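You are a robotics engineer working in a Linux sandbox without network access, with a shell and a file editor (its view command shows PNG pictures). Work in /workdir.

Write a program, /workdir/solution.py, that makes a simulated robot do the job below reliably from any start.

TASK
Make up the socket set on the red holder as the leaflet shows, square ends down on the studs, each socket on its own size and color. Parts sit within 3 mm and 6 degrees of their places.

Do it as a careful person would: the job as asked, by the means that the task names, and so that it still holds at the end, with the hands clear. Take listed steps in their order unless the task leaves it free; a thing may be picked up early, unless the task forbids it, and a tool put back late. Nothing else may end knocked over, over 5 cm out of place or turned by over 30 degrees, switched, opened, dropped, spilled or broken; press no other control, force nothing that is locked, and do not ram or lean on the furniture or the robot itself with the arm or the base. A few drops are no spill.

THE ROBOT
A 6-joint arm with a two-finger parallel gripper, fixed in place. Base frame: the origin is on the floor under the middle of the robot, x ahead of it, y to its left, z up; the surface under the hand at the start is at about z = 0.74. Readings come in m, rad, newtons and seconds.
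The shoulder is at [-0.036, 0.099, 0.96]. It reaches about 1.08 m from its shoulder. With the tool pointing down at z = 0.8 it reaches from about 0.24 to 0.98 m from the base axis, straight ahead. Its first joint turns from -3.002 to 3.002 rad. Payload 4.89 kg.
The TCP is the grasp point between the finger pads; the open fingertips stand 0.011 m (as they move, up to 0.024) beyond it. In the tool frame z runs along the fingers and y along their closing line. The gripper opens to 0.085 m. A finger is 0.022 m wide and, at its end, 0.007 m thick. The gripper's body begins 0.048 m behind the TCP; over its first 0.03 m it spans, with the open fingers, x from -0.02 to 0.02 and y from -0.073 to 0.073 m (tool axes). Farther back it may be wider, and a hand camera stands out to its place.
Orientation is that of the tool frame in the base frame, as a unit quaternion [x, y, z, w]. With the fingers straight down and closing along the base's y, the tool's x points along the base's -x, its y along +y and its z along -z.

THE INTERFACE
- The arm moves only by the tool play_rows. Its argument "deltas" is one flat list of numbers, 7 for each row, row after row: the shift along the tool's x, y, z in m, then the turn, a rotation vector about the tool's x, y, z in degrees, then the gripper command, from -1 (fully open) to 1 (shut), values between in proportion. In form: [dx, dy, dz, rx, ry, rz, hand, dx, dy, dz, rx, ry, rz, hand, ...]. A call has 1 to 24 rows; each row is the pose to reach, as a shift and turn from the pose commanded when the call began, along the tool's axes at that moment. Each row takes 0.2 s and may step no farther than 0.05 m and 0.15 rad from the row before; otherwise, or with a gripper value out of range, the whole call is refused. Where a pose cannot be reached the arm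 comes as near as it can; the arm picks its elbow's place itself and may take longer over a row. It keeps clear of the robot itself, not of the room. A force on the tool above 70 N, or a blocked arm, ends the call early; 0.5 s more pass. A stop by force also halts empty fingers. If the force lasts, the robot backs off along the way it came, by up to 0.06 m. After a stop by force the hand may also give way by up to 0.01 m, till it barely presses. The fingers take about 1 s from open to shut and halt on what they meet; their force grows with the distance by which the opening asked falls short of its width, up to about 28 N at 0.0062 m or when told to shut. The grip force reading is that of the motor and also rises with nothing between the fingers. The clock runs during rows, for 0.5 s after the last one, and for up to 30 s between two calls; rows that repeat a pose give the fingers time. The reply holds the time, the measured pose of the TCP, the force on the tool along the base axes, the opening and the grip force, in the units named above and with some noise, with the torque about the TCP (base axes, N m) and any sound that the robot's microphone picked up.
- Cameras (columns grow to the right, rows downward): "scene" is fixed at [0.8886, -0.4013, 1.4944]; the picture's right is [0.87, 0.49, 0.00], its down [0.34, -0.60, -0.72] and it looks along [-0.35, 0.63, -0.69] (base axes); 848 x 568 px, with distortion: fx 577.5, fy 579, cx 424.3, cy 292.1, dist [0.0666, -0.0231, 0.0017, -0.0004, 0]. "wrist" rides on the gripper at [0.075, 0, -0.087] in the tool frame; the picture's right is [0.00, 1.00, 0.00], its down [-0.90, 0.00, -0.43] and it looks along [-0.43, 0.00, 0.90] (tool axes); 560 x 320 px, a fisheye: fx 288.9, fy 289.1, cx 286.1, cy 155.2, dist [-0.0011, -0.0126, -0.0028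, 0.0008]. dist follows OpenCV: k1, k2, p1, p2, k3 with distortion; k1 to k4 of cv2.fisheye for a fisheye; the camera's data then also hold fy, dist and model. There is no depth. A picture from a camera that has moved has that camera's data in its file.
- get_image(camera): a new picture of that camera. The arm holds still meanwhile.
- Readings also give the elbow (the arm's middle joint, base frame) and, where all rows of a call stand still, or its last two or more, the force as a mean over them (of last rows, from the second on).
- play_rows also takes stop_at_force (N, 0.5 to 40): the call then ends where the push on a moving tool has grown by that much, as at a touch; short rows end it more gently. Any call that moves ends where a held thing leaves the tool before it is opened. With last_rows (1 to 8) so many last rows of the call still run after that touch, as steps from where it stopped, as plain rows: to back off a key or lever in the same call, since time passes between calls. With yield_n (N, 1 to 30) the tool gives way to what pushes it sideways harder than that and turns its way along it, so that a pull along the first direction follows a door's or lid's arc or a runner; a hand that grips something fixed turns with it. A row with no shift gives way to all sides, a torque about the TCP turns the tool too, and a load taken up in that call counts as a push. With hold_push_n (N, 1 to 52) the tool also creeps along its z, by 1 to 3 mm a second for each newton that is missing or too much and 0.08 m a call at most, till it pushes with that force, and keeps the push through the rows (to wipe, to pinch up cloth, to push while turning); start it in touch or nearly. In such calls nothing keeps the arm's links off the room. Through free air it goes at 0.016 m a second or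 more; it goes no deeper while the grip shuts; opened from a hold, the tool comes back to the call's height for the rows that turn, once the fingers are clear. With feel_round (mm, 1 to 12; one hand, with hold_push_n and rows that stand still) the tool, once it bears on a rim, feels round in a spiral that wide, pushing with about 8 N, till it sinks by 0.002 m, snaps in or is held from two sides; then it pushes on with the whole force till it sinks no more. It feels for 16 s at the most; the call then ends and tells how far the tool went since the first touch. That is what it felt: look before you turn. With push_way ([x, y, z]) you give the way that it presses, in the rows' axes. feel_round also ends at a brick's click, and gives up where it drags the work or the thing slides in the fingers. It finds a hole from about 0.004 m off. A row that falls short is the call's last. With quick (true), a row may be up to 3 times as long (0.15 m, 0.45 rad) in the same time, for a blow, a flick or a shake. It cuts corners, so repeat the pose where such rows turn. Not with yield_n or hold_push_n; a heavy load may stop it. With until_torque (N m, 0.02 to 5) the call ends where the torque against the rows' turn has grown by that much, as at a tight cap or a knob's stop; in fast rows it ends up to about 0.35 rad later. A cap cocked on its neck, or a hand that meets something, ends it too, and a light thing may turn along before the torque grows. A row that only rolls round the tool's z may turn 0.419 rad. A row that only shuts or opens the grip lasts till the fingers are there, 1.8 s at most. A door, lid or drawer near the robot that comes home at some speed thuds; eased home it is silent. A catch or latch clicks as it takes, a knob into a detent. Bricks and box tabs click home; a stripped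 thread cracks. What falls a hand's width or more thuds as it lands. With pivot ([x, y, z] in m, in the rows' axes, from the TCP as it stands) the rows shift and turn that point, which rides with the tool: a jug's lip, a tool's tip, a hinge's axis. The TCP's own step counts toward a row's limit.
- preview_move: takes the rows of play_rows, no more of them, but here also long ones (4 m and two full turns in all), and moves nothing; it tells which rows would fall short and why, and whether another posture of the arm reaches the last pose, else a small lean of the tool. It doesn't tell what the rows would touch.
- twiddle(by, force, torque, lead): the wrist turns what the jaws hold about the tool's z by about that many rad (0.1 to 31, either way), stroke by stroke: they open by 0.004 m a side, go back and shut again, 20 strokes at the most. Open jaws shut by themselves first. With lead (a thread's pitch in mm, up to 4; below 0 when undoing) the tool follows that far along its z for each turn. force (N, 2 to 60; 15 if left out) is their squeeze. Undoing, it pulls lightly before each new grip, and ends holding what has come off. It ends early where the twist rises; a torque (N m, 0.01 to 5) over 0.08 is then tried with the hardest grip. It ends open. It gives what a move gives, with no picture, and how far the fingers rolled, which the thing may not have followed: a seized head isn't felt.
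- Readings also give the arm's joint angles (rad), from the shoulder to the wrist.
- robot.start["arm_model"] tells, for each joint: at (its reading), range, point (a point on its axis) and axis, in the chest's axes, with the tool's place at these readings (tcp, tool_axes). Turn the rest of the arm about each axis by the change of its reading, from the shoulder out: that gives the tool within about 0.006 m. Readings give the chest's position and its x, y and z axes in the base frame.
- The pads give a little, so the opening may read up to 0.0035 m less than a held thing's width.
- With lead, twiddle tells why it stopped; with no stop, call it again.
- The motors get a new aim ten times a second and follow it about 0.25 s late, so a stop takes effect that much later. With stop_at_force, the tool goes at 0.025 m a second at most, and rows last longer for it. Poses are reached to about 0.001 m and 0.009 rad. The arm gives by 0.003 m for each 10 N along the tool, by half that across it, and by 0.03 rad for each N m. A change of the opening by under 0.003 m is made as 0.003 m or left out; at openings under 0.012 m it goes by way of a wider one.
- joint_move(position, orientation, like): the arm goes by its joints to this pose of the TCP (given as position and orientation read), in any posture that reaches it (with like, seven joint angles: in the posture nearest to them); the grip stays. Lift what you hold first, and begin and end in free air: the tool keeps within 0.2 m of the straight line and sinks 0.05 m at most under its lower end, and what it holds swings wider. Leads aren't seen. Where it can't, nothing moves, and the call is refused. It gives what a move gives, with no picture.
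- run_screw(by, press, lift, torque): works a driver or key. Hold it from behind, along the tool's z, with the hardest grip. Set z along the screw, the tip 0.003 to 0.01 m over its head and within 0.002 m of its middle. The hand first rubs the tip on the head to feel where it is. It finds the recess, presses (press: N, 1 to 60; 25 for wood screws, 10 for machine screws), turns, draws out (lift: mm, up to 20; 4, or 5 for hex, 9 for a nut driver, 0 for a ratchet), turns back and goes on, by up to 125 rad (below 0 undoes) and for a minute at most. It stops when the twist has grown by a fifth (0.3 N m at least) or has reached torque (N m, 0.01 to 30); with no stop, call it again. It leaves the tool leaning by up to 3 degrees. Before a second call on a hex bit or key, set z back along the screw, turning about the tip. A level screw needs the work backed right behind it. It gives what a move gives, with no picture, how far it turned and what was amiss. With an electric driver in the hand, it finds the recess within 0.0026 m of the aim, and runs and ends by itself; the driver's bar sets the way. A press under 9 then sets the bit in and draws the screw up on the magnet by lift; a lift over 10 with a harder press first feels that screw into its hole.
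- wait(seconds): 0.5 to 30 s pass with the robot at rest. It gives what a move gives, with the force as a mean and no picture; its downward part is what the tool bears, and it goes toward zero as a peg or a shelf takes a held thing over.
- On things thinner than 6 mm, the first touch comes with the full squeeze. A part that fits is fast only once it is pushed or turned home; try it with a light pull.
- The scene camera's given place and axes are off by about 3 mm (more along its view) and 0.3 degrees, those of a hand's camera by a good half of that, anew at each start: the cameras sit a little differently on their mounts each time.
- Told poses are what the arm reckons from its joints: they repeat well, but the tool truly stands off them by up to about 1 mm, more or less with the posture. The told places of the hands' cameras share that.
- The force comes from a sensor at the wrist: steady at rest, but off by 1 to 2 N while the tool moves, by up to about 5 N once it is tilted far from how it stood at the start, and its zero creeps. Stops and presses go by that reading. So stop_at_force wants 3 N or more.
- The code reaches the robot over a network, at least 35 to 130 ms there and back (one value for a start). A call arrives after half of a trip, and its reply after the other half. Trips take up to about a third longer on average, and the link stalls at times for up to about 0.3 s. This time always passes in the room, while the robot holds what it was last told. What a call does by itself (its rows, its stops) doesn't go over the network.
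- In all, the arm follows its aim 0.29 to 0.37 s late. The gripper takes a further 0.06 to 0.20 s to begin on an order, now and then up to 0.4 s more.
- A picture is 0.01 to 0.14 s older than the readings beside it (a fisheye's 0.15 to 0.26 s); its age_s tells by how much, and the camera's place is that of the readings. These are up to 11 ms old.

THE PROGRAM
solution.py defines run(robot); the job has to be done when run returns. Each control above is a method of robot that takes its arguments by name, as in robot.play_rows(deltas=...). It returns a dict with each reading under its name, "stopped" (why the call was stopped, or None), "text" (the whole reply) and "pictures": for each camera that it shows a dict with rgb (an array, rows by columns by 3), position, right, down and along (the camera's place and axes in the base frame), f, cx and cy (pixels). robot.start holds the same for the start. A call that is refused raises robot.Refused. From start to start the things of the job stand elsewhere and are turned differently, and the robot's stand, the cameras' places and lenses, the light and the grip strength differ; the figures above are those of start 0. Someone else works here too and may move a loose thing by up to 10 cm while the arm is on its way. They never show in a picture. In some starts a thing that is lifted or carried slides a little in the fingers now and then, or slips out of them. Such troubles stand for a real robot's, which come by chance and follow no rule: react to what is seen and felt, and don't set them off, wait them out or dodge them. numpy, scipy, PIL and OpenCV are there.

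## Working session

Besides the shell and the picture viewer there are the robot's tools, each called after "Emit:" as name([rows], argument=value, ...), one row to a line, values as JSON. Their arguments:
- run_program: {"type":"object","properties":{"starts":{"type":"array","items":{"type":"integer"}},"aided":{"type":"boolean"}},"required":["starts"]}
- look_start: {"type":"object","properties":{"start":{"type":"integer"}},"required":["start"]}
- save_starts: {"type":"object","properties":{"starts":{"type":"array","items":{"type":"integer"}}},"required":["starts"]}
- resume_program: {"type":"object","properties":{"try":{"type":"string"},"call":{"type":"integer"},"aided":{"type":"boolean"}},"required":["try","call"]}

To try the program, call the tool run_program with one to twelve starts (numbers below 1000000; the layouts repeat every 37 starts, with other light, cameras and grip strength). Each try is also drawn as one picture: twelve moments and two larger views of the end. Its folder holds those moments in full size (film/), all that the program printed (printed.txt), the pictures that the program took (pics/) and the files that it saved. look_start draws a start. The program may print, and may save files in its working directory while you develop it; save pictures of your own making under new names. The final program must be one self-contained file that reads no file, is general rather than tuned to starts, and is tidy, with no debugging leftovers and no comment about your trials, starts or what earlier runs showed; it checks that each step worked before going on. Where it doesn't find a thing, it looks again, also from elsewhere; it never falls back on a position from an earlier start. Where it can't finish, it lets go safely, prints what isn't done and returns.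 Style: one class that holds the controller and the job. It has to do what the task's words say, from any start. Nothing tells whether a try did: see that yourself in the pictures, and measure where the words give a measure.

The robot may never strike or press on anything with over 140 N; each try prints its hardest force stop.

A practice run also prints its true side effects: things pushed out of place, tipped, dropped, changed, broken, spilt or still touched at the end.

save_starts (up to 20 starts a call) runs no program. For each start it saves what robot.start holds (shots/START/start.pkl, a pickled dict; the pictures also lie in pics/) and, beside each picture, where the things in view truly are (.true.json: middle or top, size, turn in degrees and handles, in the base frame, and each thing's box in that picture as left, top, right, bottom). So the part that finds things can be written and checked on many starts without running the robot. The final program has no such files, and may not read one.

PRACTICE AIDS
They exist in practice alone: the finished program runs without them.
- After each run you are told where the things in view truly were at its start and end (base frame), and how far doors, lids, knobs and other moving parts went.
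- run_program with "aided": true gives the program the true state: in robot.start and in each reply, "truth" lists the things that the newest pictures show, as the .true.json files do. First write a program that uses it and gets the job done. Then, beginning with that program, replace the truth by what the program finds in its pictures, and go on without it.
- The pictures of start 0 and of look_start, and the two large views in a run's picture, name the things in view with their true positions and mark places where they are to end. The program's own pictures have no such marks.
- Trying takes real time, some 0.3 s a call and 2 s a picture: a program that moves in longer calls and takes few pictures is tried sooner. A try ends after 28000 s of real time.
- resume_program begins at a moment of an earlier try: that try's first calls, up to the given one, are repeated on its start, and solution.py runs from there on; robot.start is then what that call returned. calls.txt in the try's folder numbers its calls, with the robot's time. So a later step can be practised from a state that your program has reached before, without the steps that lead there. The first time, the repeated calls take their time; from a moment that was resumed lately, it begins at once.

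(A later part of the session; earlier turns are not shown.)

```bash
cd /workdir && ls && wc -l src/*.py && cat solution.py && cat devjob.py && cat build.py ed.py
```

```text
__pycache__
ba.pkl
ba.py
ba2.py
ba3.py
build.py
core.py
data.py
dev.py
devjob.py
e1.py
e2.py
e3.py
e4.py
e5.py
e6.py
e7.py
ed.py
geo.py
lg.sh
m1.py
m2.py
m3.py
mont.py
ortho.py
pics
runs
shots
side.py
solution.py
src
src_old1
src_old2
src_old3
start0
t_ad.py
t_bench.py
t_c2.py
t_col.py
t_crop.py
t_dbg.py
t_e.py
t_e2.py
t_e3.py
t_far.py
t_fit.py
t_holder.py
t_log.py
t_look.py
t_lying.py
t_over.py
t_plan.py
t_r.py
t_r2.py
t_room.py
t_rr.py
t_seated.py
t_show.py
t_survey.py
t_sv.py
t_win.py
t_x.py
v
   185 src/00_head.py
   174 src/10_body.py
   278 src/15_cues.py
   242 src/20_motion.py
    66 src/30_views.py
   206 src/40_holder.py
   130 src/45_score.py
   142 src/50_parts.py
   309 src/70_handle.py
    89 src/80_job.py
  1821 total
import sys
sys.path.insert(0, '/workdir')
from devjob import *
def run(robot):
    s=restore(Stress(robot),'015_start5',62); s.times=3
    s.go(s.rest_of_work)
"development wrapper: logs; with aided runs also notes the errors against the truth"
import pickle, traceback, time
from core import *
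def tname(p):
    return {'adapter':'square drive adapter','extension':'short extension','ratchet':'half inch ratchet'}.get(p.kind) or f"{COLOURS[p.size]} banded {'deep ' if p.kind=='deep' else ''}socket"
def truth_pose(p,t):
    c=np.array(t['centre']); yaw=t['yaw']*DEG
    if p.kind=='ratchet': return c-heading(yaw)*0.1045-UP*0.0175,UP,yaw
    return c-UP*p.height/2,UP,yaw
def fmt(x):
    if isinstance(x,(float,np.floating)): return f'{x:.4g}'
    if isinstance(x,np.ndarray): return '['+' '.join(f'{v:.3f}'.rstrip('0') for v in x.ravel())+']'
    if isinstance(x,(list,tuple)): return '('+' '.join(fmt(v) for v in x)+')'
    return str(x)
class Logged(SocketSet):
    stage='start'; drop_in=None
    def __init__(s,robot):
        s.log=[]; s.meta=[]; s.truth={}; s.ncall=0; s.t0=time.time()
        class Wrap:
            start=robot.start; Refused=robot.Refused
            def __getattr__(_,n):
                def f(**k):
                    if n=='play_rows' and s.held and s.drop_in is not None:
                        d=np.reshape(k['deltas'],(-1,7)).copy()
                        if s.drop_in<len(d):
                            at=s.drop_in; s.drop_in=None; d=d[:at+4]; d[at:,6]=1-2*min(s.held.width+0.008,FULL_OPENING)/FULL_OPENING
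                            robot.play_rows(deltas=[float(x) for x in d.ravel()]); s.note('TEST DROP',s.held.part.name)
                            r=robot.play_rows(deltas=[0.,0,0,0,0,0,1]*3); s.ncall+=2; r['stopped']='test drop'; return r
                        s.drop_in-=len(d)
                    r=getattr(robot,n)(**k); s.ncall+=1
                    if r.get('stopped'): s.note('STOP',r['stopped'][:150],r['contact_force'])
                    if n=='get_image': s.absorb(r)
                    return r
                return f
        super().__init__(Wrap()); s.absorb(robot.start)
    def absorb(s,r):
        s.last_truth=r.get('truth')
        for t in r.get('truth') or []: s.truth[t['name']]=t
    def note(s,*w):
        s.log.append(f"[{s.ncall} p{len(s.meta)} {s.reply['time_s']:.0f}s] "+' '.join(fmt(x) for x in w))
    def look(s,camera='wrist'):
        v=super().look(camera)
        s.meta.append(dict(call=s.ncall,camera=camera,stage=s.stage,truth=s.last_truth,mount=s.mount.copy(),holder=s.holder,leaflet=s.leaflet,rest=s.rest,table=s.table,
            reply={k:s.reply[k] for k in ('position','orientation','gripper_width','elbow')},
            parts=[(p.foot,p.turn,p.seated) for p in s.parts],
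            held=s.held and dict(vars(s.held),part=[p is s.held.part for p in s.parts].index(True))))
        return v
    def now(s,part):
        for t in s.last_truth or []:
            if t['name']==tname(part): return t
    def fit(s,part):
        s.stage=part.name; s.note('--',part.name); super().fit(part)
    def seek(s,part):
        s.stage='seek '+part.name; s.note('SEEK',part.name,part.last_place); super().seek(part); s.note('SOUGHT',part.foot is not None and (middle_of(part),part.turn[:,2]),s.truth.get(tname(part)))
    def check_seats(s,parts):
        s.stage='check'; super().check_seats(parts)
    def inspect(s,part):
        super().inspect(part); t=s.now(part)
        if t: s.note('true-mine',np.round((t['centre']-middle_of(part))/MM,1),'tilt',t['tilt'],'yaw',round(wrap(t['yaw']*DEG-bearing_of(part.turn[:,0]),np.pi/2)/DEG))
    def check_holder(s,view):
        t=s.now(s.held.part)
        if t: s.note('held true-mine',np.round((t['centre']-middle_of(s.carried()))/MM,1),'tilt',t['tilt'])
        super().check_holder(view)
    def pick(s,g):
        s.note('pick',g.pose[:3],np.round(g.pose[3:]/DEG),'w',g.width,'room',s.shaft_clearance([g.pose],g,g.gap)[0],'gap',g.gap); return super().pick(g)
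    def put(s,pose):
        s.note('PUT',pose[:3],np.round(pose[3:]/DEG)); super().put(pose)
    def go(s,f=None):
        try: (f or s.work)()
        except Exception: s.note(traceback.format_exc()); print(traceback.format_exc()[-500:])
        pickle.dump(dict(meta=s.meta,mount=s.mount,holder=s.holder),open('meta.pkl','wb')); open('log.txt','w').write('\n'.join(s.log)+'\n')
        print('calls',s.ncall,'pics',len(s.meta),'sim',round(s.reply['time_s']),'real',round(time.time()-s.t0)); print('\n'.join(l[:85] for l in s.log if 'TROUBLE' in l)[:500])

class Stress(Logged):
    "lets go of parts on purpose at a random moment of their carry to the seat"
    share=1.0; dropped=(); lo=0.1; times=1; seed=0; arm=False; kinds=('deep','short','adapter','extension','ratchet')
    def seat(s,yaw):
        p=s.held.part; s.arm=p.kind in s.kinds and s.dropped.count(p.name)<s.times
        try: super().seat(yaw)
        finally: s.arm=False
    def glide(s,*goals,speed=0.22):
        if s.held and speed==0.14 and s.arm:
            s.dropped+=(s.held.part.name,); s.arm=False
            if not hasattr(s,'rng'): s.rng=np.random.default_rng(int(abs(s.holder[0])*1e6)+s.seed)
            if s.rng.random()<s.share:
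                P=np.array([s.pose,*goals]); n=sum(int(max(np.linalg.norm(c[:3])/0.028,np.abs(c[3:]).sum()/0.13))+3 for c in np.diff(P,axis=0) if np.abs(c).max()>1e-4)
                s.drop_in=int(s.rng.uniform(s.lo,0.9)*n); s.held.part.misses=1
        try: super().glide(*goals,speed=speed)
        finally: s.drop_in=None
    def rest_of_work(s):
        for step in s.steps+[s.parts]:
            if not all(p.seated for p in step): s.make_up(step)
        s.recover(); print('not seated',[p.name for p in s.parts if not p.seated])
def restore(s,run,i):
    "the program's state as it was at picture i of a run; resume at call meta[i]['call']"
    import glob
    p=pickle.load(open(glob.glob(f'/workdir/runs/{run}')[0]+'/meta.pkl','rb')); m=p['meta'][i]
    s.mount=p['mount']; s.holder=m['holder']; s.leaflet=m['leaflet']; s.rest=m['rest']; s.table=m['table']
    for q,(f,t,st) in zip(s.parts,m['parts']): q.foot,q.turn,q.seated=f,t,st
    return s
import glob
src=''.join(open(f).read() for f in sorted(glob.glob('/workdir/src/*.py')))
open('/workdir/core.py','w').write(src)
def sub(f,a,b,n=1):
    f='/workdir/src/'+[x for x in __import__('os').listdir('/workdir/src') if x.startswith(f)][0] if f[0].isdigit() else f
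    s=open(f).read(); assert s.count(a)>=1,(f,a); assert n==0 or s.count(a)==n,(f,a,s.count(a)); open(f,'w').write(s.replace(a,b))
def between(f,a,b,new):
    f='/workdir/src/'+[x for x in __import__('os').listdir('/workdir/src') if x.startswith(f)][0] if f[0].isdigit() else f
    s=open(f).read(); i=s.index(a); k=s.index(b,i) if b else len(s); open(f,'w').write(s[:i]+new+s[k:])
```

```bash
cd /workdir && cat src/00_head.py src/10_body.py src/15_cues.py
```

```text
"""Makes up the socket set on the red holder, in the order that the leaflet gives.

Lengths are in metres and angles in radians. A tool pose is (x, y, z, yaw, tilt, roll): yaw is
the way the hand camera looks, tilt leans the fingers that way and roll slopes their closing line.
A part's pose is its foot (the middle of its square end) and its turn (its axes as matrix columns,
z away from the square end, x along a flat of the square and along the ratchet's handle).
"""
from types import SimpleNamespace as Record

import cv2
import numpy as np
from scipy.optimize import least_squares
from scipy.spatial.transform import Rotation

MM = 0.001
DEG = np.pi / 180
UP = np.array([0.0, 0.0, 1.0])
RISE = np.array([0.0, 0.0, 1.0, 0.0, 0.0, 0.0])

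# The robot.
FULL_OPENING = 0.0852
CAMERA_AT = np.array([0.075, 0.0, -0.087])
CAMERA_LEAN = 25.4 * DEG
TABLE = 0.74
CARRY_HEIGHT = TABLE + 0.046
PICK_GAP, RELEASE_GAP = 5 * MM, 2.5 * MM
LEAST_ROOM, AMPLE_ROOM = 2 * MM, 13 * MM
STEEPEST = 62 * DEG

# Likenesses of a part: below GONE it is not there, UNSEEN tells nothing, above PRESENT it seems to be
# there and above SURE there is no need to look elsewhere.
GONE, UNSEEN, PRESENT, SURE = 0.38, 0.45, 0.6, 0.72

# The contrast of the edges of the extension, which mirrors the table.
FAINT = 0.05

# The holder, in its own axes: x towards the large sizes, y towards the deep row, z from the table.
PLATE = np.array([185, 100, 10.5]) * MM
STUD_X = np.array([-152.0, -114.1, -74.8, -33.8, 9.4, 55.55, 105.55, 157.95]) * MM
DISC_RADII = np.array([13.7, 14.2, 15.2, 16.0, 17.2, 19.1, 21.2, 13.7]) * MM
DEEP_ROW, SHORT_ROW = 64 * MM, -8 * MM
SEAT, STUD_TOP = 12 * MM, 25.5 * MM
BOSS = np.array([-110, -72, 22.5]) * MM
CRADLE = np.array([88, -72, 39]) * MM
NUMERALS = np.array([(x, row + y * MM, PLATE[2]) for row in (DEEP_ROW, SHORT_ROW) for x, y in zip(
    np.array([-151.41, -113.75, -75.14, -33.39, 8.78, 55.6, 104.93]) * MM,
    (-29.15, -29.03, -28.58, -29.02, -29.3, -29.15, -28.64))])

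# The sockets, from the smallest to the largest.
COLOURS = ("red", "orange", "yellow", "green", "blue", "purple", "white")
HUES = (2, 20, 47, 130, 228, 271, None)
RADII = np.array([11.2, 11.8, 12.6, 13.6, 14.8, 16.6, 18.6]) * MM
BORES = np.array([13, 15, 17, 19, 21, 24, 27]) * MM
BAND = np.array([10.5, 2.0]) * MM
SQUARE = 12.7 * MM

# The ratchet in its own axes: the handle's sections (from, to, radius) and height, half the head's
# outline with its lower and upper face, the lever (x, z, radius), the point of balance, and the
# height of its foot while it lies on its rest.
HANDLE = np.array([(42, 120, 6.1), (134, 226, 9.2)]) * MM
HANDLE_HEIGHT = 24.6 * MM
HEAD = np.array([(-20.3, 0), (-18.8, 7.8), (-14.4, 14.4), (-7.8, 18.8), (0, 20.3), (5.6, 19.5), (14.6, 16.6),
                 (23.5, 13.7), (32.5, 10.8), (41.5, 7.9)]) * MM
HEAD_FACES = np.array([15.5, 31.75]) * MM
LEVER = np.array([22.5, 35.3, 5.6]) * MM
BALANCE, ACROSS_FLATS = 82 * MM, 14.1 * MM
ON_REST = 5.4 * MM

# The ratchet's rest as blocks: their place along the handle and their half sizes.
REST = np.array([(130, 82, 18, 5), (57, 8, 18, 12), (204, 8, 18, 11)]) * MM

# The leaflet: its lean, and its dark red pictures as (left, right, bottom, top) on the board.
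LEAFLET_LEAN = 30 * DEG
LEAFLET_SIZE = (0.43, 0.30)
LEAFLET_PANELS = np.array([(62, 200, 27, 103), (-75, 30, 38, 85), (-192, -118, 170, 197)]) * MM


def unit(vectors):
    return vectors / (np.linalg.norm(vectors, axis=-1, keepdims=True) + 1e-12)


def wrap(angle, period=2 * np.pi):
    return (angle + period / 2) % period - period / 2


def heading(angle):
    """Level unit vectors for angles about the upright."""
    return np.stack([np.cos(angle), np.sin(angle), np.zeros(np.shape(angle))], -1)


def bearing_of(vectors):
    return np.arctan2(vectors[..., 1], vectors[..., 0])


def spun(angle):
    """The matrices of turns about the upright."""
    return np.stack([heading(angle), heading(angle + np.pi / 2), UP + 0 * heading(angle)], -1)


def turned(rotation_vectors):
    return Rotation.from_rotvec(rotation_vectors).as_matrix()


def least_turn(start, goal):
    """The matrix of the smallest turn that takes one direction to another."""
    normal = np.cross(start, goal)
    return turned(unit(normal) * np.arctan2(np.linalg.norm(normal), start @ goal))


def to_world(frame, points):
    """Points given in a frame (x, y, z, yaw), in base axes."""
    return np.asarray(points) @ spun(frame[3]).T + frame[:3]


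def tool_axes(angles):
    """The tool's axes as matrix columns, for one (yaw, tilt, roll) or many."""
    yaw, tilt, roll = np.moveaxis(np.asarray(angles, float), -1, 0)
    ahead, left = heading(yaw), heading(yaw + np.pi / 2)
    side = left * np.cos(roll)[..., None] + UP * np.sin(roll)[..., None]
    up, cos, sin = np.cross(ahead, side), np.cos(tilt)[..., None], np.sin(tilt)[..., None]
    return np.stack([-ahead * cos - up * sin, side, ahead * sin - up * cos], -1)


def tool_angles(axes):
    return np.array([bearing_of(axes[:, 1]) - np.pi / 2, np.arctan2(-axes[2, 0], -axes[2, 2]),
                     np.arcsin(np.clip(axes[2, 1], -1, 1))])


def way_out(poses):
    """The change of pose that draws open fingers up and off what is between them, for each metre."""
    poses = np.asarray(poses)
    up = np.cross(heading(poses[..., 3]), tool_axes(poses[..., 3:])[..., 1])
    return np.concatenate([up, 0 * up], -1)


def lattice(xs, ys, z=0.0):
    """Points on a level grid, rows along y and columns along x."""
    x, y = np.meshgrid(xs, ys)
    return np.stack([x, y, np.full(x.shape, z)], -1)


def span(half, step):
    """Evenly spaced values from -half to half, zero among them."""
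    count = int(round(half / step))
    return np.arange(-count, count + 1) * step


def project(view, points):
    """The pixels at which a view shows points."""
    local = (np.asarray(points) - view.position) @ view.axes.T
    x, y, z, k = local[..., 0], local[..., 1], local[..., 2], view.dist
    if view.fisheye:
        off = np.hypot(x, y) + 1e-12
        angle = np.minimum(np.arctan2(off, z), 1.4)
        a2 = angle * angle
        scale = angle * (1 + a2 * (k[0] + a2 * (k[1] + a2 * (k[2] + a2 * k[3])))) / off
        u, v = x * scale, y * scale
    else:
        x, y = x / np.maximum(z, 1e-3), y / np.maximum(z, 1e-3)
        r2 = np.minimum(x * x + y * y, 1.5)
        scale = 1 + r2 * (k[0] + r2 * (k[1] + r2 * k[4]))
        u = x * scale + 2 * k[2] * np.clip(x * y, -1, 1) + k[3] * (r2 + 2 * np.minimum(x * x, 1))
        v = y * scale + 2 * k[3] * np.clip(x * y, -1, 1) + k[2] * (r2 + 2 * np.minimum(y * y, 1))
    return np.stack([view.focal[0] * u + view.centre[0], view.focal[1] * v + view.centre[1]], -1)


def sample(image, pixels):
    """An image's values at pixels, zero beyond its border."""
    flat = np.asarray(pixels, np.float32).reshape(-1, 2)
    padded = np.zeros((-(-len(flat) // 1024) * 1024, 2), np.float32)
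    padded[:len(flat)] = flat
    values = cv2.remap(image, padded.reshape(-1, 1024, 2), None, cv2.INTER_LINEAR)
    return values.reshape((-1,) + image.shape[2:])[:len(flat)].reshape(pixels.shape[:-1] + image.shape[2:])


def correlation(a, b, weight):
    """The weighted correlation of a and b along their last axis."""
    total = weight.sum(-1, keepdims=True) + 1e-9
    a = a - (a * weight).sum(-1, keepdims=True) / total
    b = b - (b * weight).sum(-1, keepdims=True) / total
    return (a * b * weight).sum(-1) / np.sqrt((a * a * weight).sum(-1) * (b * b * weight).sum(-1) + 1e-9)


def brightest(colours):
    return np.maximum(np.maximum(colours[..., 0], colours[..., 1]), colours[..., 2])


def fingertip(opening):
    """How far the fingertips stand beyond the TCP."""
    return np.sqrt(0.0575 ** 2 - (opening / 2 - 0.0057) ** 2) - 0.033


def finger_links(opening):
    """The links of both fingers, each as (half its width, its outline in the tool's y and z)."""
    y, z = opening / 2 / MM, fingertip(opening) / MM
    links = [(11, [(y, z - 37.5), (y, z), (y + 7.5, z), (y + 7.5, z - 37.5)]),
             (11, [(y + 7.5, z - 10), (y + 14, z - 14), (y + 14, z - 37.5)]),
             (13.5, [(y + 14, z - 32), (y + 31.5, z - 46), (y + 31.5, z - 57), (y + 1, z - 46)]),
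             (13.5, [(y + 31.5, z - 52), (68, -68), (66, -92), (y + 17, z - 52)]),
             (20, [(y + 12, z - 39), (y + 1, z - 41), (7, -78), (21, -82)])]
    return [(half * MM, np.array(outline) * MM * (side, 1)) for half, outline in links for side in (-1, 1)]


def hand_balls(opening):
    """Points on the fingers and balls round the rest of the hand, as (x, y, z, radius) in tool axes."""
    balls = [(0, 0, -0.108, 0.041), (0, 0, -0.15, 0.046), (0.085, 0, -0.1, 0.026), (0.055, 0, -0.125, 0.02),
             (-0.047, 0, -0.09, 0.024), (-0.047, 0, -0.117, 0.024)]
    for half, outline in finger_links(opening):
        for start, end in zip(outline[:-1], outline[1:]):
            steps = np.linspace(0, 1, 2 + int(np.linalg.norm(end - start) / 0.009))
            balls += [(x, *(start + (end - start) * s), 0) for s in steps for x in np.linspace(-half, half, 4)]
    return np.array(balls)


def new_part(name, kind, size, profile, hold, seat):
    """A part: its round sections (bottom, top, radius), where it is held and where it belongs.

    hold is (the height of the grip's middle, how far the fingertips pass it, the width there).
    """
    profile = np.array(profile) * MM
    height = profile[-1, 1]
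    part = Record(name=name, kind=kind, size=size, black=kind in ("deep", "adapter"), profile=profile,
                  radius=profile[:, 2].max(), height=height, length=height, middle=UP * height / 2,
                  grip_height=hold[0] * MM, grip_depth=hold[1] * MM, width=hold[2] * MM, seat=np.array(seat),
                  foot=None, turn=np.eye(3), seated=False, last_place=None, searches=0, misses=0, set_down=False,
                  score=1.0, ruled_out=[], whole=True)
    if kind == "ratchet":
        part.length = HANDLE[-1, 1] - HEAD[0, 0]
        part.middle = np.array([HANDLE[-1, 1] - part.length / 2, 0, HANDLE_HEIGHT])
    return part


def make_parts():
    """The set's parts, step by step of the leaflet."""
    def sockets(kind, height, hold, row):
        return [new_part(f"{COLOURS[size]} {kind} socket", kind, size, [(0, height, radius)],
                         (*hold, 2 * radius), (STUD_X[size], row, SEAT)) for size, radius in enumerate(RADII / MM)]

    return [sockets("deep", 78, (58, 18), DEEP_ROW), sockets("short", 38, (27, 11), SHORT_ROW)[::-1],
            [new_part("adapter", "adapter", None, [(0, 25, 11.5), (25, 38, 6)], (16, 8, 23),
                      (STUD_X[7], SHORT_ROW, SEAT)),
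             new_part("extension", "extension", None, [(0, 22, 11.7), (22, 31, 9.3), (31, 62, 7.25), (62, 75, 7.5)], (50, 13, 14),
                      (STUD_X[7], DEEP_ROW, SEAT))],
            [new_part("ratchet", "ratchet", None, [(0, 15.5, 7), (15.5, 34, 20.3)], (HANDLE_HEIGHT / MM, 14, 16),
                      (*BOSS[:2], PLATE[2]))]]


def imagined(part, foot, turn, **changes):
    """A copy of a part in another pose."""
    return Record(**{**vars(part), "foot": foot, "turn": turn, **changes})


def middle_of(part):
    return part.foot + part.turn @ part.middle


def is_near(part, other):
    return np.linalg.norm(middle_of(part) - middle_of(other)) < 0.02


def is_upright(part):
    return part.turn[2, 2] > np.cos(4 * DEG)


def is_lying(part):
    return part.kind == "ratchet" or abs(part.turn[2, 2]) < 0.97


def spine_of(part):
    """The way a part's length runs."""
    return part.turn[:, 0 if part.kind == "ratchet" else 2]


def roll_of(ratchet):
    return np.arctan2(*ratchet.turn[2, 1:])


def poses_along(part, middles, ways, roll=0.0):
    """The feet and turns of a part whose length runs some ways through some middles."""
    left = heading(bearing_of(ways) + np.pi / 2)
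    left = left * np.cos(roll) + np.cross(ways, left) * np.sin(roll)
    up = np.cross(ways, left)
    turns = np.stack([ways, left, up] if part.kind == "ratchet" else [-up, left, ways], -1)
    return middles - turns @ part.middle, turns


def rods(part):
    """A part's solid as cylinders (middle, axis, half length, radius) in base axes."""
    along, axis = part.turn[:, 0], part.turn[:, 2]
    solid = [(part.foot + axis * (low + high) / 2, axis, (high - low) / 2, radius)
             for low, high, radius in part.profile]
    if part.kind == "ratchet":
        solid += [(part.foot + axis * HANDLE_HEIGHT + along * (near + far) / 2, along, (far - near) / 2, radius)
                  for near, far, radius in ((0.015, HANDLE[0, 0], 0.012), (HANDLE[0, 0], HANDLE[1, 0], 0.008), HANDLE[1])]
    return solid


def skin_of(part):
    """Points all over a part's surface."""
    return np.vstack([rod_corners((middle, axis, reach, radius)) for middle, axis, half, radius in rods(part)
                      for reach in np.arange(half, 0, -0.008)])


def heights_of(part):
    """The heights of a part's lowest and highest point."""
    heights = skin_of(part)[:, 2]
    return heights.min(), heights.max()


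def settled(part, floor):
    """A copy of a lying part whose two halves both rest on a level floor."""
    middle = middle_of(part)
    for _ in range(4):
        corners = skin_of(part)
        along = (corners - middle) @ spine_of(part)
        back, front = (np.where(half, corners[:, 2], np.inf).argmin() for half in (along < 0, along >= 0))
        pitch = np.arctan2(corners[front, 2] - corners[back, 2], max(along[front] - along[back], 0.02))
        turn = turned(unit(np.cross(UP, spine_of(part))) * pitch) @ part.turn
        part = imagined(part, middle - turn @ part.middle, turn)
    return imagined(part, part.foot + UP * (floor - heights_of(part)[0]), part.turn)


def rod_corners(rod):
    """Points round both ends of a cylinder."""
    middle, axis, half, radius = rod
    across, angles = unit(np.cross(axis, (0.3, 0.5, 0.1))), np.arange(12)[:, None] * np.pi / 6
    circle = radius * (across * np.cos(angles) + np.cross(axis, across) * np.sin(angles))
    return middle + np.vstack([circle + axis * half, circle - axis * half])


def rod_distance(points, rod):
    middle, axis, half, radius = rod
    offset = points - middle
    along = offset @ axis
    across = np.sqrt(np.maximum((offset * offset).sum(-1) - along * along, 0)) - radius
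    along = np.abs(along) - half
    return np.hypot(np.maximum(along, 0), np.maximum(across, 0)) + np.minimum(np.maximum(along, across), 0)


def box_corners(box):
    middle, axes, half = box
    return middle + (np.indices((2, 2, 2)).reshape(3, -1).T * 2 - 1) * half @ axes.T


def box_distance(points, box):
    middle, axes, half = box
    beyond = np.abs((points - middle) @ axes) - half
    return np.linalg.norm(np.maximum(beyond, 0), axis=-1) + np.minimum(beyond.max(-1), 0)


def leaflet_axes(frame):
    """The board's axes as matrix columns: to the right, up the board and out of its face."""
    right, back = heading(frame[3]), heading(frame[3] + np.pi / 2)
< truncated lines 354-387 >
...ct(view, points), points - view.position
    distance = np.sqrt(np.einsum("...i,...i", offset, offset))
    return pixels, np.float32(sample(view.depth, pixels) > distance), view.focal[0] / distance


def edge_cue(view, lines, within, slack, soft=0.08, dark=False):
    """How sharply a view changes across lines of points that go round other points: (strength, weight).

    soft is the contrast that counts half. With dark, only a change from dark inside to light outside
    counts; otherwise any does, as far as it does not go on outside like a shadow's.
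    """
    pixels, seen, scale = sighted(view, lines)
    run, middle = np.diff(pixels, axis=1), (pixels[:, 1:] + pixels[:, :-1]) / 2
    length = np.hypot(run[..., 0], run[..., 1]) + 1e-6
    step = run[..., ::-1] * (-1, 1) * (np.maximum(slack * scale[:, 1:], 1.1) / length)[..., None]
    step *= np.sign((step * (middle - project(view, within))).sum(-1, keepdims=True))
    inner, outer = sample(view.tones, middle - step), sample(view.tones, middle + step)
    weight = np.minimum(length, 8) * seen[:, 1:] * seen[:, :-1]
    if dark:
        change = brightest(outer) - brightest(inner)
    else:
        onward = np.maximum((sample(view.tones, middle + 3 * step) - outer) * np.sign(outer - inner), 0)
        change = brightest(np.abs(outer - inner) - onward)
    contrast = np.maximum(change, 0) / (brightest(np.maximum(inner, outer)) + 0.15)
    return np.array([(contrast / (contrast + soft) * (1 + soft) * weight).sum(1), weight.sum(1)])


def area_cue(view, points, measure, size):
    """How well a view's tones at groups of points suit a measure: (strength, weight)."""
    pixels, seen, scale = sighted(view, points)
    weight = seen * scale * size
    return np.array([(measure(sample(view.tones, pixels)) * weight).mean(1), weight.mean(1)])


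def cylinder_sight(view, bases, axes):
    """How a camera sees cylinders about many axes.

    wall gives points by height, radius and angle from the side facing the camera; rim gives the
    angle of the outline for a radius; cap gives the outline of an end that faces up or down the axis.
    """
    bases, axes = bases[:, None], axes[:, None]
    level = ((view.position - bases) * axes).sum(-1)
    toward = view.position - bases - level[..., None] * axes
    off_axis = np.linalg.norm(toward, axis=-1) + 1e-9
    toward = toward / off_axis[..., None]
    sideways = np.cross(axes, toward)

    def wall(height, radius=0.0, angle=0.0):
        height, angle = np.broadcast_arrays(height + 0 * level, angle + 0 * level)
        return bases + axes * height[..., None] + radius * (
            toward * np.cos(angle)[..., None] + sideways * np.sin(angle)[..., None])

    def rim(radius):
        return np.arccos(np.minimum(radius / off_axis, 0.99))

    def cap(height, radius, way):
        arc = np.linspace(-1, 1, 8)
        return wall(height, radius, np.where((level - height) * way > 0, np.pi + arc * (np.pi - rim(radius)),
                                             arc * rim(radius)))

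    return Record(wall=wall, rim=rim, cap=cap, steepness=lambda height: np.arctan2(level - height, off_axis))


def side_cues(view, sight, sections, slack, *look):
    """The cues of the two long sides of a row of cylinders, as far as a wider one is not right behind them."""
    cues = {"left": 0, "right": 0}
    for low, high, radius in sections:
        backed = np.sqrt(sections[:, 2].max() ** 2 - radius ** 2) * np.abs(np.tan(sight.steepness(low)[:, 0]))
        heights = np.linspace(low + 0.002, high - 0.001, 3 + int((high - low) / 0.014))
        for name, side in (("left", 1), ("right", -1)):
            cues[name] += edge_cue(view, sight.wall(heights, radius, side * sight.rim(radius)),
                                   sight.wall((low + high) / 2), slack, *look) * np.maximum(1 - backed / (high - low), 0)
    return cues


def square_cue(part, feet, turns, view, slack):
    """The cue of those edges of the square on top of a part that face the camera."""
    (low, high, _), normals = part.profile[-1], heading(np.arange(4) * np.pi / 2)
    corners = (normals + np.roll(normals, 1, 0)) * SQUARE / 2
    edges = np.linspace(np.vstack([corners, corners]) + UP * high,
                        np.vstack([np.roll(corners, -1, 0) + UP * high, corners + UP * low]), 3, axis=1)
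    camera = np.einsum("ni,nij->nj", view.position - feet, turns)
    facing = camera @ normals.T > SQUARE / 2
    shown = np.hstack([facing | (camera[:, 2:] > high), facing | np.roll(facing, 1, 1)])
    lines = (feet[:, None] + edges.reshape(-1, 3) @ turns.transpose(0, 2, 1)).reshape(-1, 3, 3)
    middles = np.repeat(feet + turns[..., 2] * (high - 0.002), 8, 0)[:, None]
    return (edge_cue(view, lines, middles, slack, FAINT).reshape(2, -1, 8) * shown).sum(-1)


def round_cues(part, feet, turns, view, slack):
    """What a view shows of a socket, the adapter or the extension at many poses."""
    sight, lying = cylinder_sight(view, feet, turns[..., 2]), 1 - np.abs(turns[:, 2, 2:])
    extension = part.kind == "extension"
    look = (0.6 - 0.35 * lying, True) if part.black else (FAINT if extension else 0.08, False)

    def end_cue(height, radius, way):
        return edge_cue(view, sight.cap(height - way * 0.0005, radius - 0.0003, way),
                        sight.wall(height - way * 0.01), slack, *look)

    cues = side_cues(view, sight, part.profile[::1 + extension], slack, *look)
    cues["ends"] = end_cue(0, part.profile[0, 2], -1) + end_cue(*part.profile[0, 1:], 1) * (not extension)
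    if extension:
        cues["square"] = square_cue(part, feet, turns, view, slack)
    if part.kind == "adapter":
        cues["square"] = area_cue(view, sight.wall(part.height - np.array([0.003, 0.005, 0.008])),
                                  lambda tones: darkness(tones / 2), 1 / 80)
    low, high, radius = part.profile[np.diff(part.profile[:, :2]).argmax()]
    rim, slant = sight.rim(radius), np.cos(sight.steepness(part.height / 2))
    heights = low + np.repeat([0.15, 0.4, 0.65], 3) * (min(high, part.height - 0.005) - low)
    cues["body"] = area_cue(view, sight.wall(heights, radius, np.tile([-0.5, 0, 0.5], 3) * rim),
                            (lambda tones: darkness(tones / (1 + 0.7 * lying[..., None]))) if part.black else metal_match,
                            (slant + 0.2 * part.black) / 40)
    if part.size is not None:
        arc, bore = np.linspace(-1, 1, 8) * rim, BORES[part.size] / 2
        facing = np.clip(np.sin(sight.steepness(part.height)) - 0.3, 0, 1)
        cues["band"] = area_cue(view, sight.wall(part.height - BAND.mean(), radius, 0.7 * arc),
                                lambda tones: colour_match(tones, part.size), slant ** 2 / 15)
        cues["band edge"] = edge_cue(view, sight.wall(part.height - BAND[0], radius, 0.85 * arc),
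                                     sight.wall(0), slack) * slant[:, 0]
        cues["bore"] = area_cue(view, sight.wall(part.height, 0.6 * bore, np.arange(6) * np.pi / 3),
                                darkness, facing / 13)
        if not part.black:
            cues["bore edge"] = edge_cue(view, sight.wall(part.height, 1.1 * bore, np.linspace(0, 2 * np.pi, 13)),
                                         sight.wall(part.height), slack, 0.6, True) * facing[:, 0] * 2
    return cues


def ratchet_cues(part, feet, turns, view, slack):
    """What a view shows of the ratchet, or of its handle alone, at many poses."""
    sight = cylinder_sight(view, feet + turns[..., 2] * HANDLE_HEIGHT, turns[..., 0])
    cues = side_cues(view, sight, HANDLE, slack)
    cues["end"] = edge_cue(view, sight.cap(*HANDLE[-1, 1:], 1), sight.wall(HANDLE[-1, 1] - 0.02), slack)
    cues["body"] = area_cue(view, sight.wall(np.linspace(-0.01, 0.22, 16), 0.007, np.tile([-0.4, 0.4], 8)),
                            plain_metal, 1 / 20)
    if not part.whole:
        return cues
    camera = np.einsum("ni,nij->nj", view.position - feet, turns)

    def placed(xy, z):
        local = np.concatenate([xy + 0 * z[..., None], z[..., None] + 0 * xy[:, :1]], -1)
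        return feet[:, None] + local @ turns.transpose(0, 2, 1)

    above = camera[:, 2:] > HEAD_FACES.mean()
    near, far = np.where(above, *HEAD_FACES[::-1]), np.where(above, *HEAD_FACES)
    for name, outline in (("head left", HEAD), ("head right", HEAD * (1, -1))):
        cues[name] = 0
        for arc in (outline[:3], outline[2:6], outline[5:]):
            outward = unit(np.cross(np.r_[arc[-1] - arc[0], 0], UP))[:2]
            outward *= np.sign(outward @ arc[1])
            facing = (camera[:, :2] - arc[1]) @ outward > 0
            for face, weight in ((near, 1), (far, facing)):
                cues[name] += edge_cue(view, placed(arc, face), placed(np.zeros((1, 2)), face), slack) * weight
    circle = heading(np.linspace(0.5, 2 * np.pi - 0.5, 11))[:, :2] * LEVER[2] + (LEVER[0], 0)
    face = np.full((len(feet), 1), LEVER[1])
    drive, upper = cylinder_sight(view, feet, turns[..., 2]), unit(camera)[:, 2]
    lever = edge_cue(view, placed(circle, face), placed(np.array([(LEVER[0], 0)]), face), slack, 0.6, True)
    square = area_cue(view, drive.wall(np.repeat([0.003, 0.007], 3), 0.004, np.tile([-1.5, 0, 1.5], 2)),
                      lambda tones: darkness(tones / 1.8), 1 / 30)
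    square += edge_cue(view, drive.cap(0, 0.007, -1), drive.wall(0.01), slack, 0.25, True)
    cues["black"] = lever * np.clip(2 * upper - 0.6, 0, 1) + square * np.clip(1.5 - 3.3 * upper, 0, 1)
    return cues


def likeness(part, feet, turns, views, slack=0.0015):
    """How well a part at each of many poses explains views, from 0 to 1; slack is the leeway for its edges."""
    feet = np.reshape(feet, (-1, 3))
    turns, totals = np.broadcast_to(turns, (len(feet), 3, 3)), {"left": np.zeros((2, len(feet)))}
    for view in views:
        offset = feet + turns @ part.middle - view.position
        distance = np.linalg.norm(offset, axis=1)
        shown = np.flatnonzero((offset @ view.axes[2] > 0.45 * distance) & (distance < 0.6))
        for first in range(0, len(shown), 1000):
            some = shown[first:first + 1000]
            cues = (ratchet_cues if part.kind == "ratchet" else round_cues)(part, feet[some], turns[some], view, slack)
            for name, cue in cues.items():
                totals.setdefault(name, np.zeros((2, len(feet))))[:, some] += cue
    terms = np.array([(strength + 6 * UNSEEN) / (weight + 6) for strength, weight in totals.values()])
    likeness.terms = dict(zip(totals, terms))
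    telling = ("body", "black") if part.kind == "ratchet" else ("band",)
    return np.exp(np.average(np.log(0.04 + terms), 0, [2.5 if name in telling else 1 for name in totals])) - 0.04


def polish(part, views, shifts, turns=(), reach=0.005, sinking=None):
    """A copy of a part in the best pose near its own, shifted along and turned about given directions.

    sinking tells how deep groups of points lie in other things, which counts against a pose.
    """
    shifts, turns = np.reshape(shifts, (-1, 3)), np.reshape(turns, (-1, 3))
    count = len(shifts) + len(turns)
    trials = np.random.default_rng(0).normal(size=(12 * count ** 2 + 8, count))
    trials = np.vstack([np.zeros(count), trials, -trials])
    arms = np.where(np.abs(turns @ spine_of(part)) > 0.9, 0.02 if part.kind == "ratchet" else 0.007,
                    part.length / 2.5)[:, None]
    middle, turn, spread = middle_of(part), part.turn, reach * 0.7
    skin = ((skin_of(part) - middle) @ turn)[::5]
    while spread > 0.00025:
        moves, twists = trials[:, :len(shifts)] @ shifts * spread, trials[:, len(shifts):] @ (turns / arms) * spread
        tried = turned(twists) @ turn
        scores = likeness(part, middle + moves - tried @ part.middle, tried, views, max(spread * 0.8, 0.0009))
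        if sinking:
            scores -= np.maximum(sinking((middle + moves)[:, None] + skin @ tried.transpose(0, 2, 1)) - 0.002, 0) / 0.02
        best = np.argsort(-scores)[:max(len(trials) // 12, 3)]
        middle, turn = middle + moves[best].mean(0), turned(twists[best].mean(0)) @ turn
        spread *= 0.6 if count < 3 else 0.75
    found = imagined(part, middle - turn @ part.middle, turn)
    found.score = likeness(part, found.foot, turn, views)[0]
    return found


def hunch(part, middles, ways, views):
    """A quick and rough likeness of a part whose length runs some ways through some middles."""
    total, weights = np.zeros((2, len(middles)))
    for view in views:
        light = cv2.GaussianBlur(np.log(view.tones.mean(-1) + 0.1), (0, 0), 1)
        busy = np.hypot(cv2.Sobel(light, cv2.CV_32F, 1, 0), cv2.Sobel(light, cv2.CV_32F, 0, 1))
        layer = darkness(view.tones) if part.black else np.minimum(2 * busy, 1) * (0.2 + 0.8 * metal_match(view.tones))
        layer = cv2.GaussianBlur(np.float32(layer), (0, 0), 3)
        layers = [(layer, along) for along in np.linspace(-0.35, 0.35, 3 + int(part.length / 0.08)) * part.length]
        if part.size is not None and HUES[part.size] is not None:
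            band = cv2.GaussianBlur(np.float32(colour_match(view.tones, part.size)), (0, 0), 1)
            layers.append((cv2.dilate(band, np.ones((25, 25))), part.length / 2 - BAND.mean()))
        shown = np.flatnonzero(np.linalg.norm(middles - view.position, axis=1) < 0.55)
        for layer, along in layers if len(shown) else ():
            pixels, seen, scale = sighted(view, middles[shown] + ways[shown] * along)
            weight = seen * (scale / 1450) ** 2
            total[shown] += weight * np.log(0.05 + sample(layer, pixels))
            weights[shown] += weight
    return (total - 1) / (weights + 0.4)


def read_yaw(part, views):
    """The yaw of an upright socket's square: a deep one's by its two labels, a short one's by its hexagon."""
    angles, yaws = np.arange(360) * DEG, np.arange(180) * DEG
    fit = 0
    for view in views:
        if part.kind == "deep":
            points = part.foot + heading(angles)[:, None] * part.radius + UP * (
                part.height - np.linspace(0.013, 0.0205, 6))[:, None]
            pixels, seen, _ = sighted(view, points)
            ink = sample(view.tones, pixels).min(-1).max(-1)
            facing = heading(angles) @ unit((view.position - part.foot) * (1, 1, 0))
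            weight = seen.min(-1) * np.clip((facing - 0.3) / 0.3, 0, 1)
            ink = np.minimum(ink / (np.percentile(ink[facing > 0.4], 70) + 0.02), 1)
            pattern = np.clip(0.5 + (0.0135 - np.abs(wrap(angles - yaws[:, None], np.pi)) * part.radius) / 0.002, 0, 1)
            fit = fit - ((ink - 0.15 - 0.7 * pattern) ** 2 * weight).sum(-1)
        else:
            radii = np.linspace(0.99, 1.12, 4) * BORES[part.size] / 2
            pixels, seen, _ = sighted(view, part.foot + UP * part.height + heading(angles)[:, None] * radii[:, None])
            ink = np.log(brightest(sample(view.tones, pixels)) + 0.15).mean(-1)
            fit = fit - correlation(ink, np.cos(6 * (angles - yaws[:, None])), seen.min(-1))
    return yaws[fit.argmax()]
```

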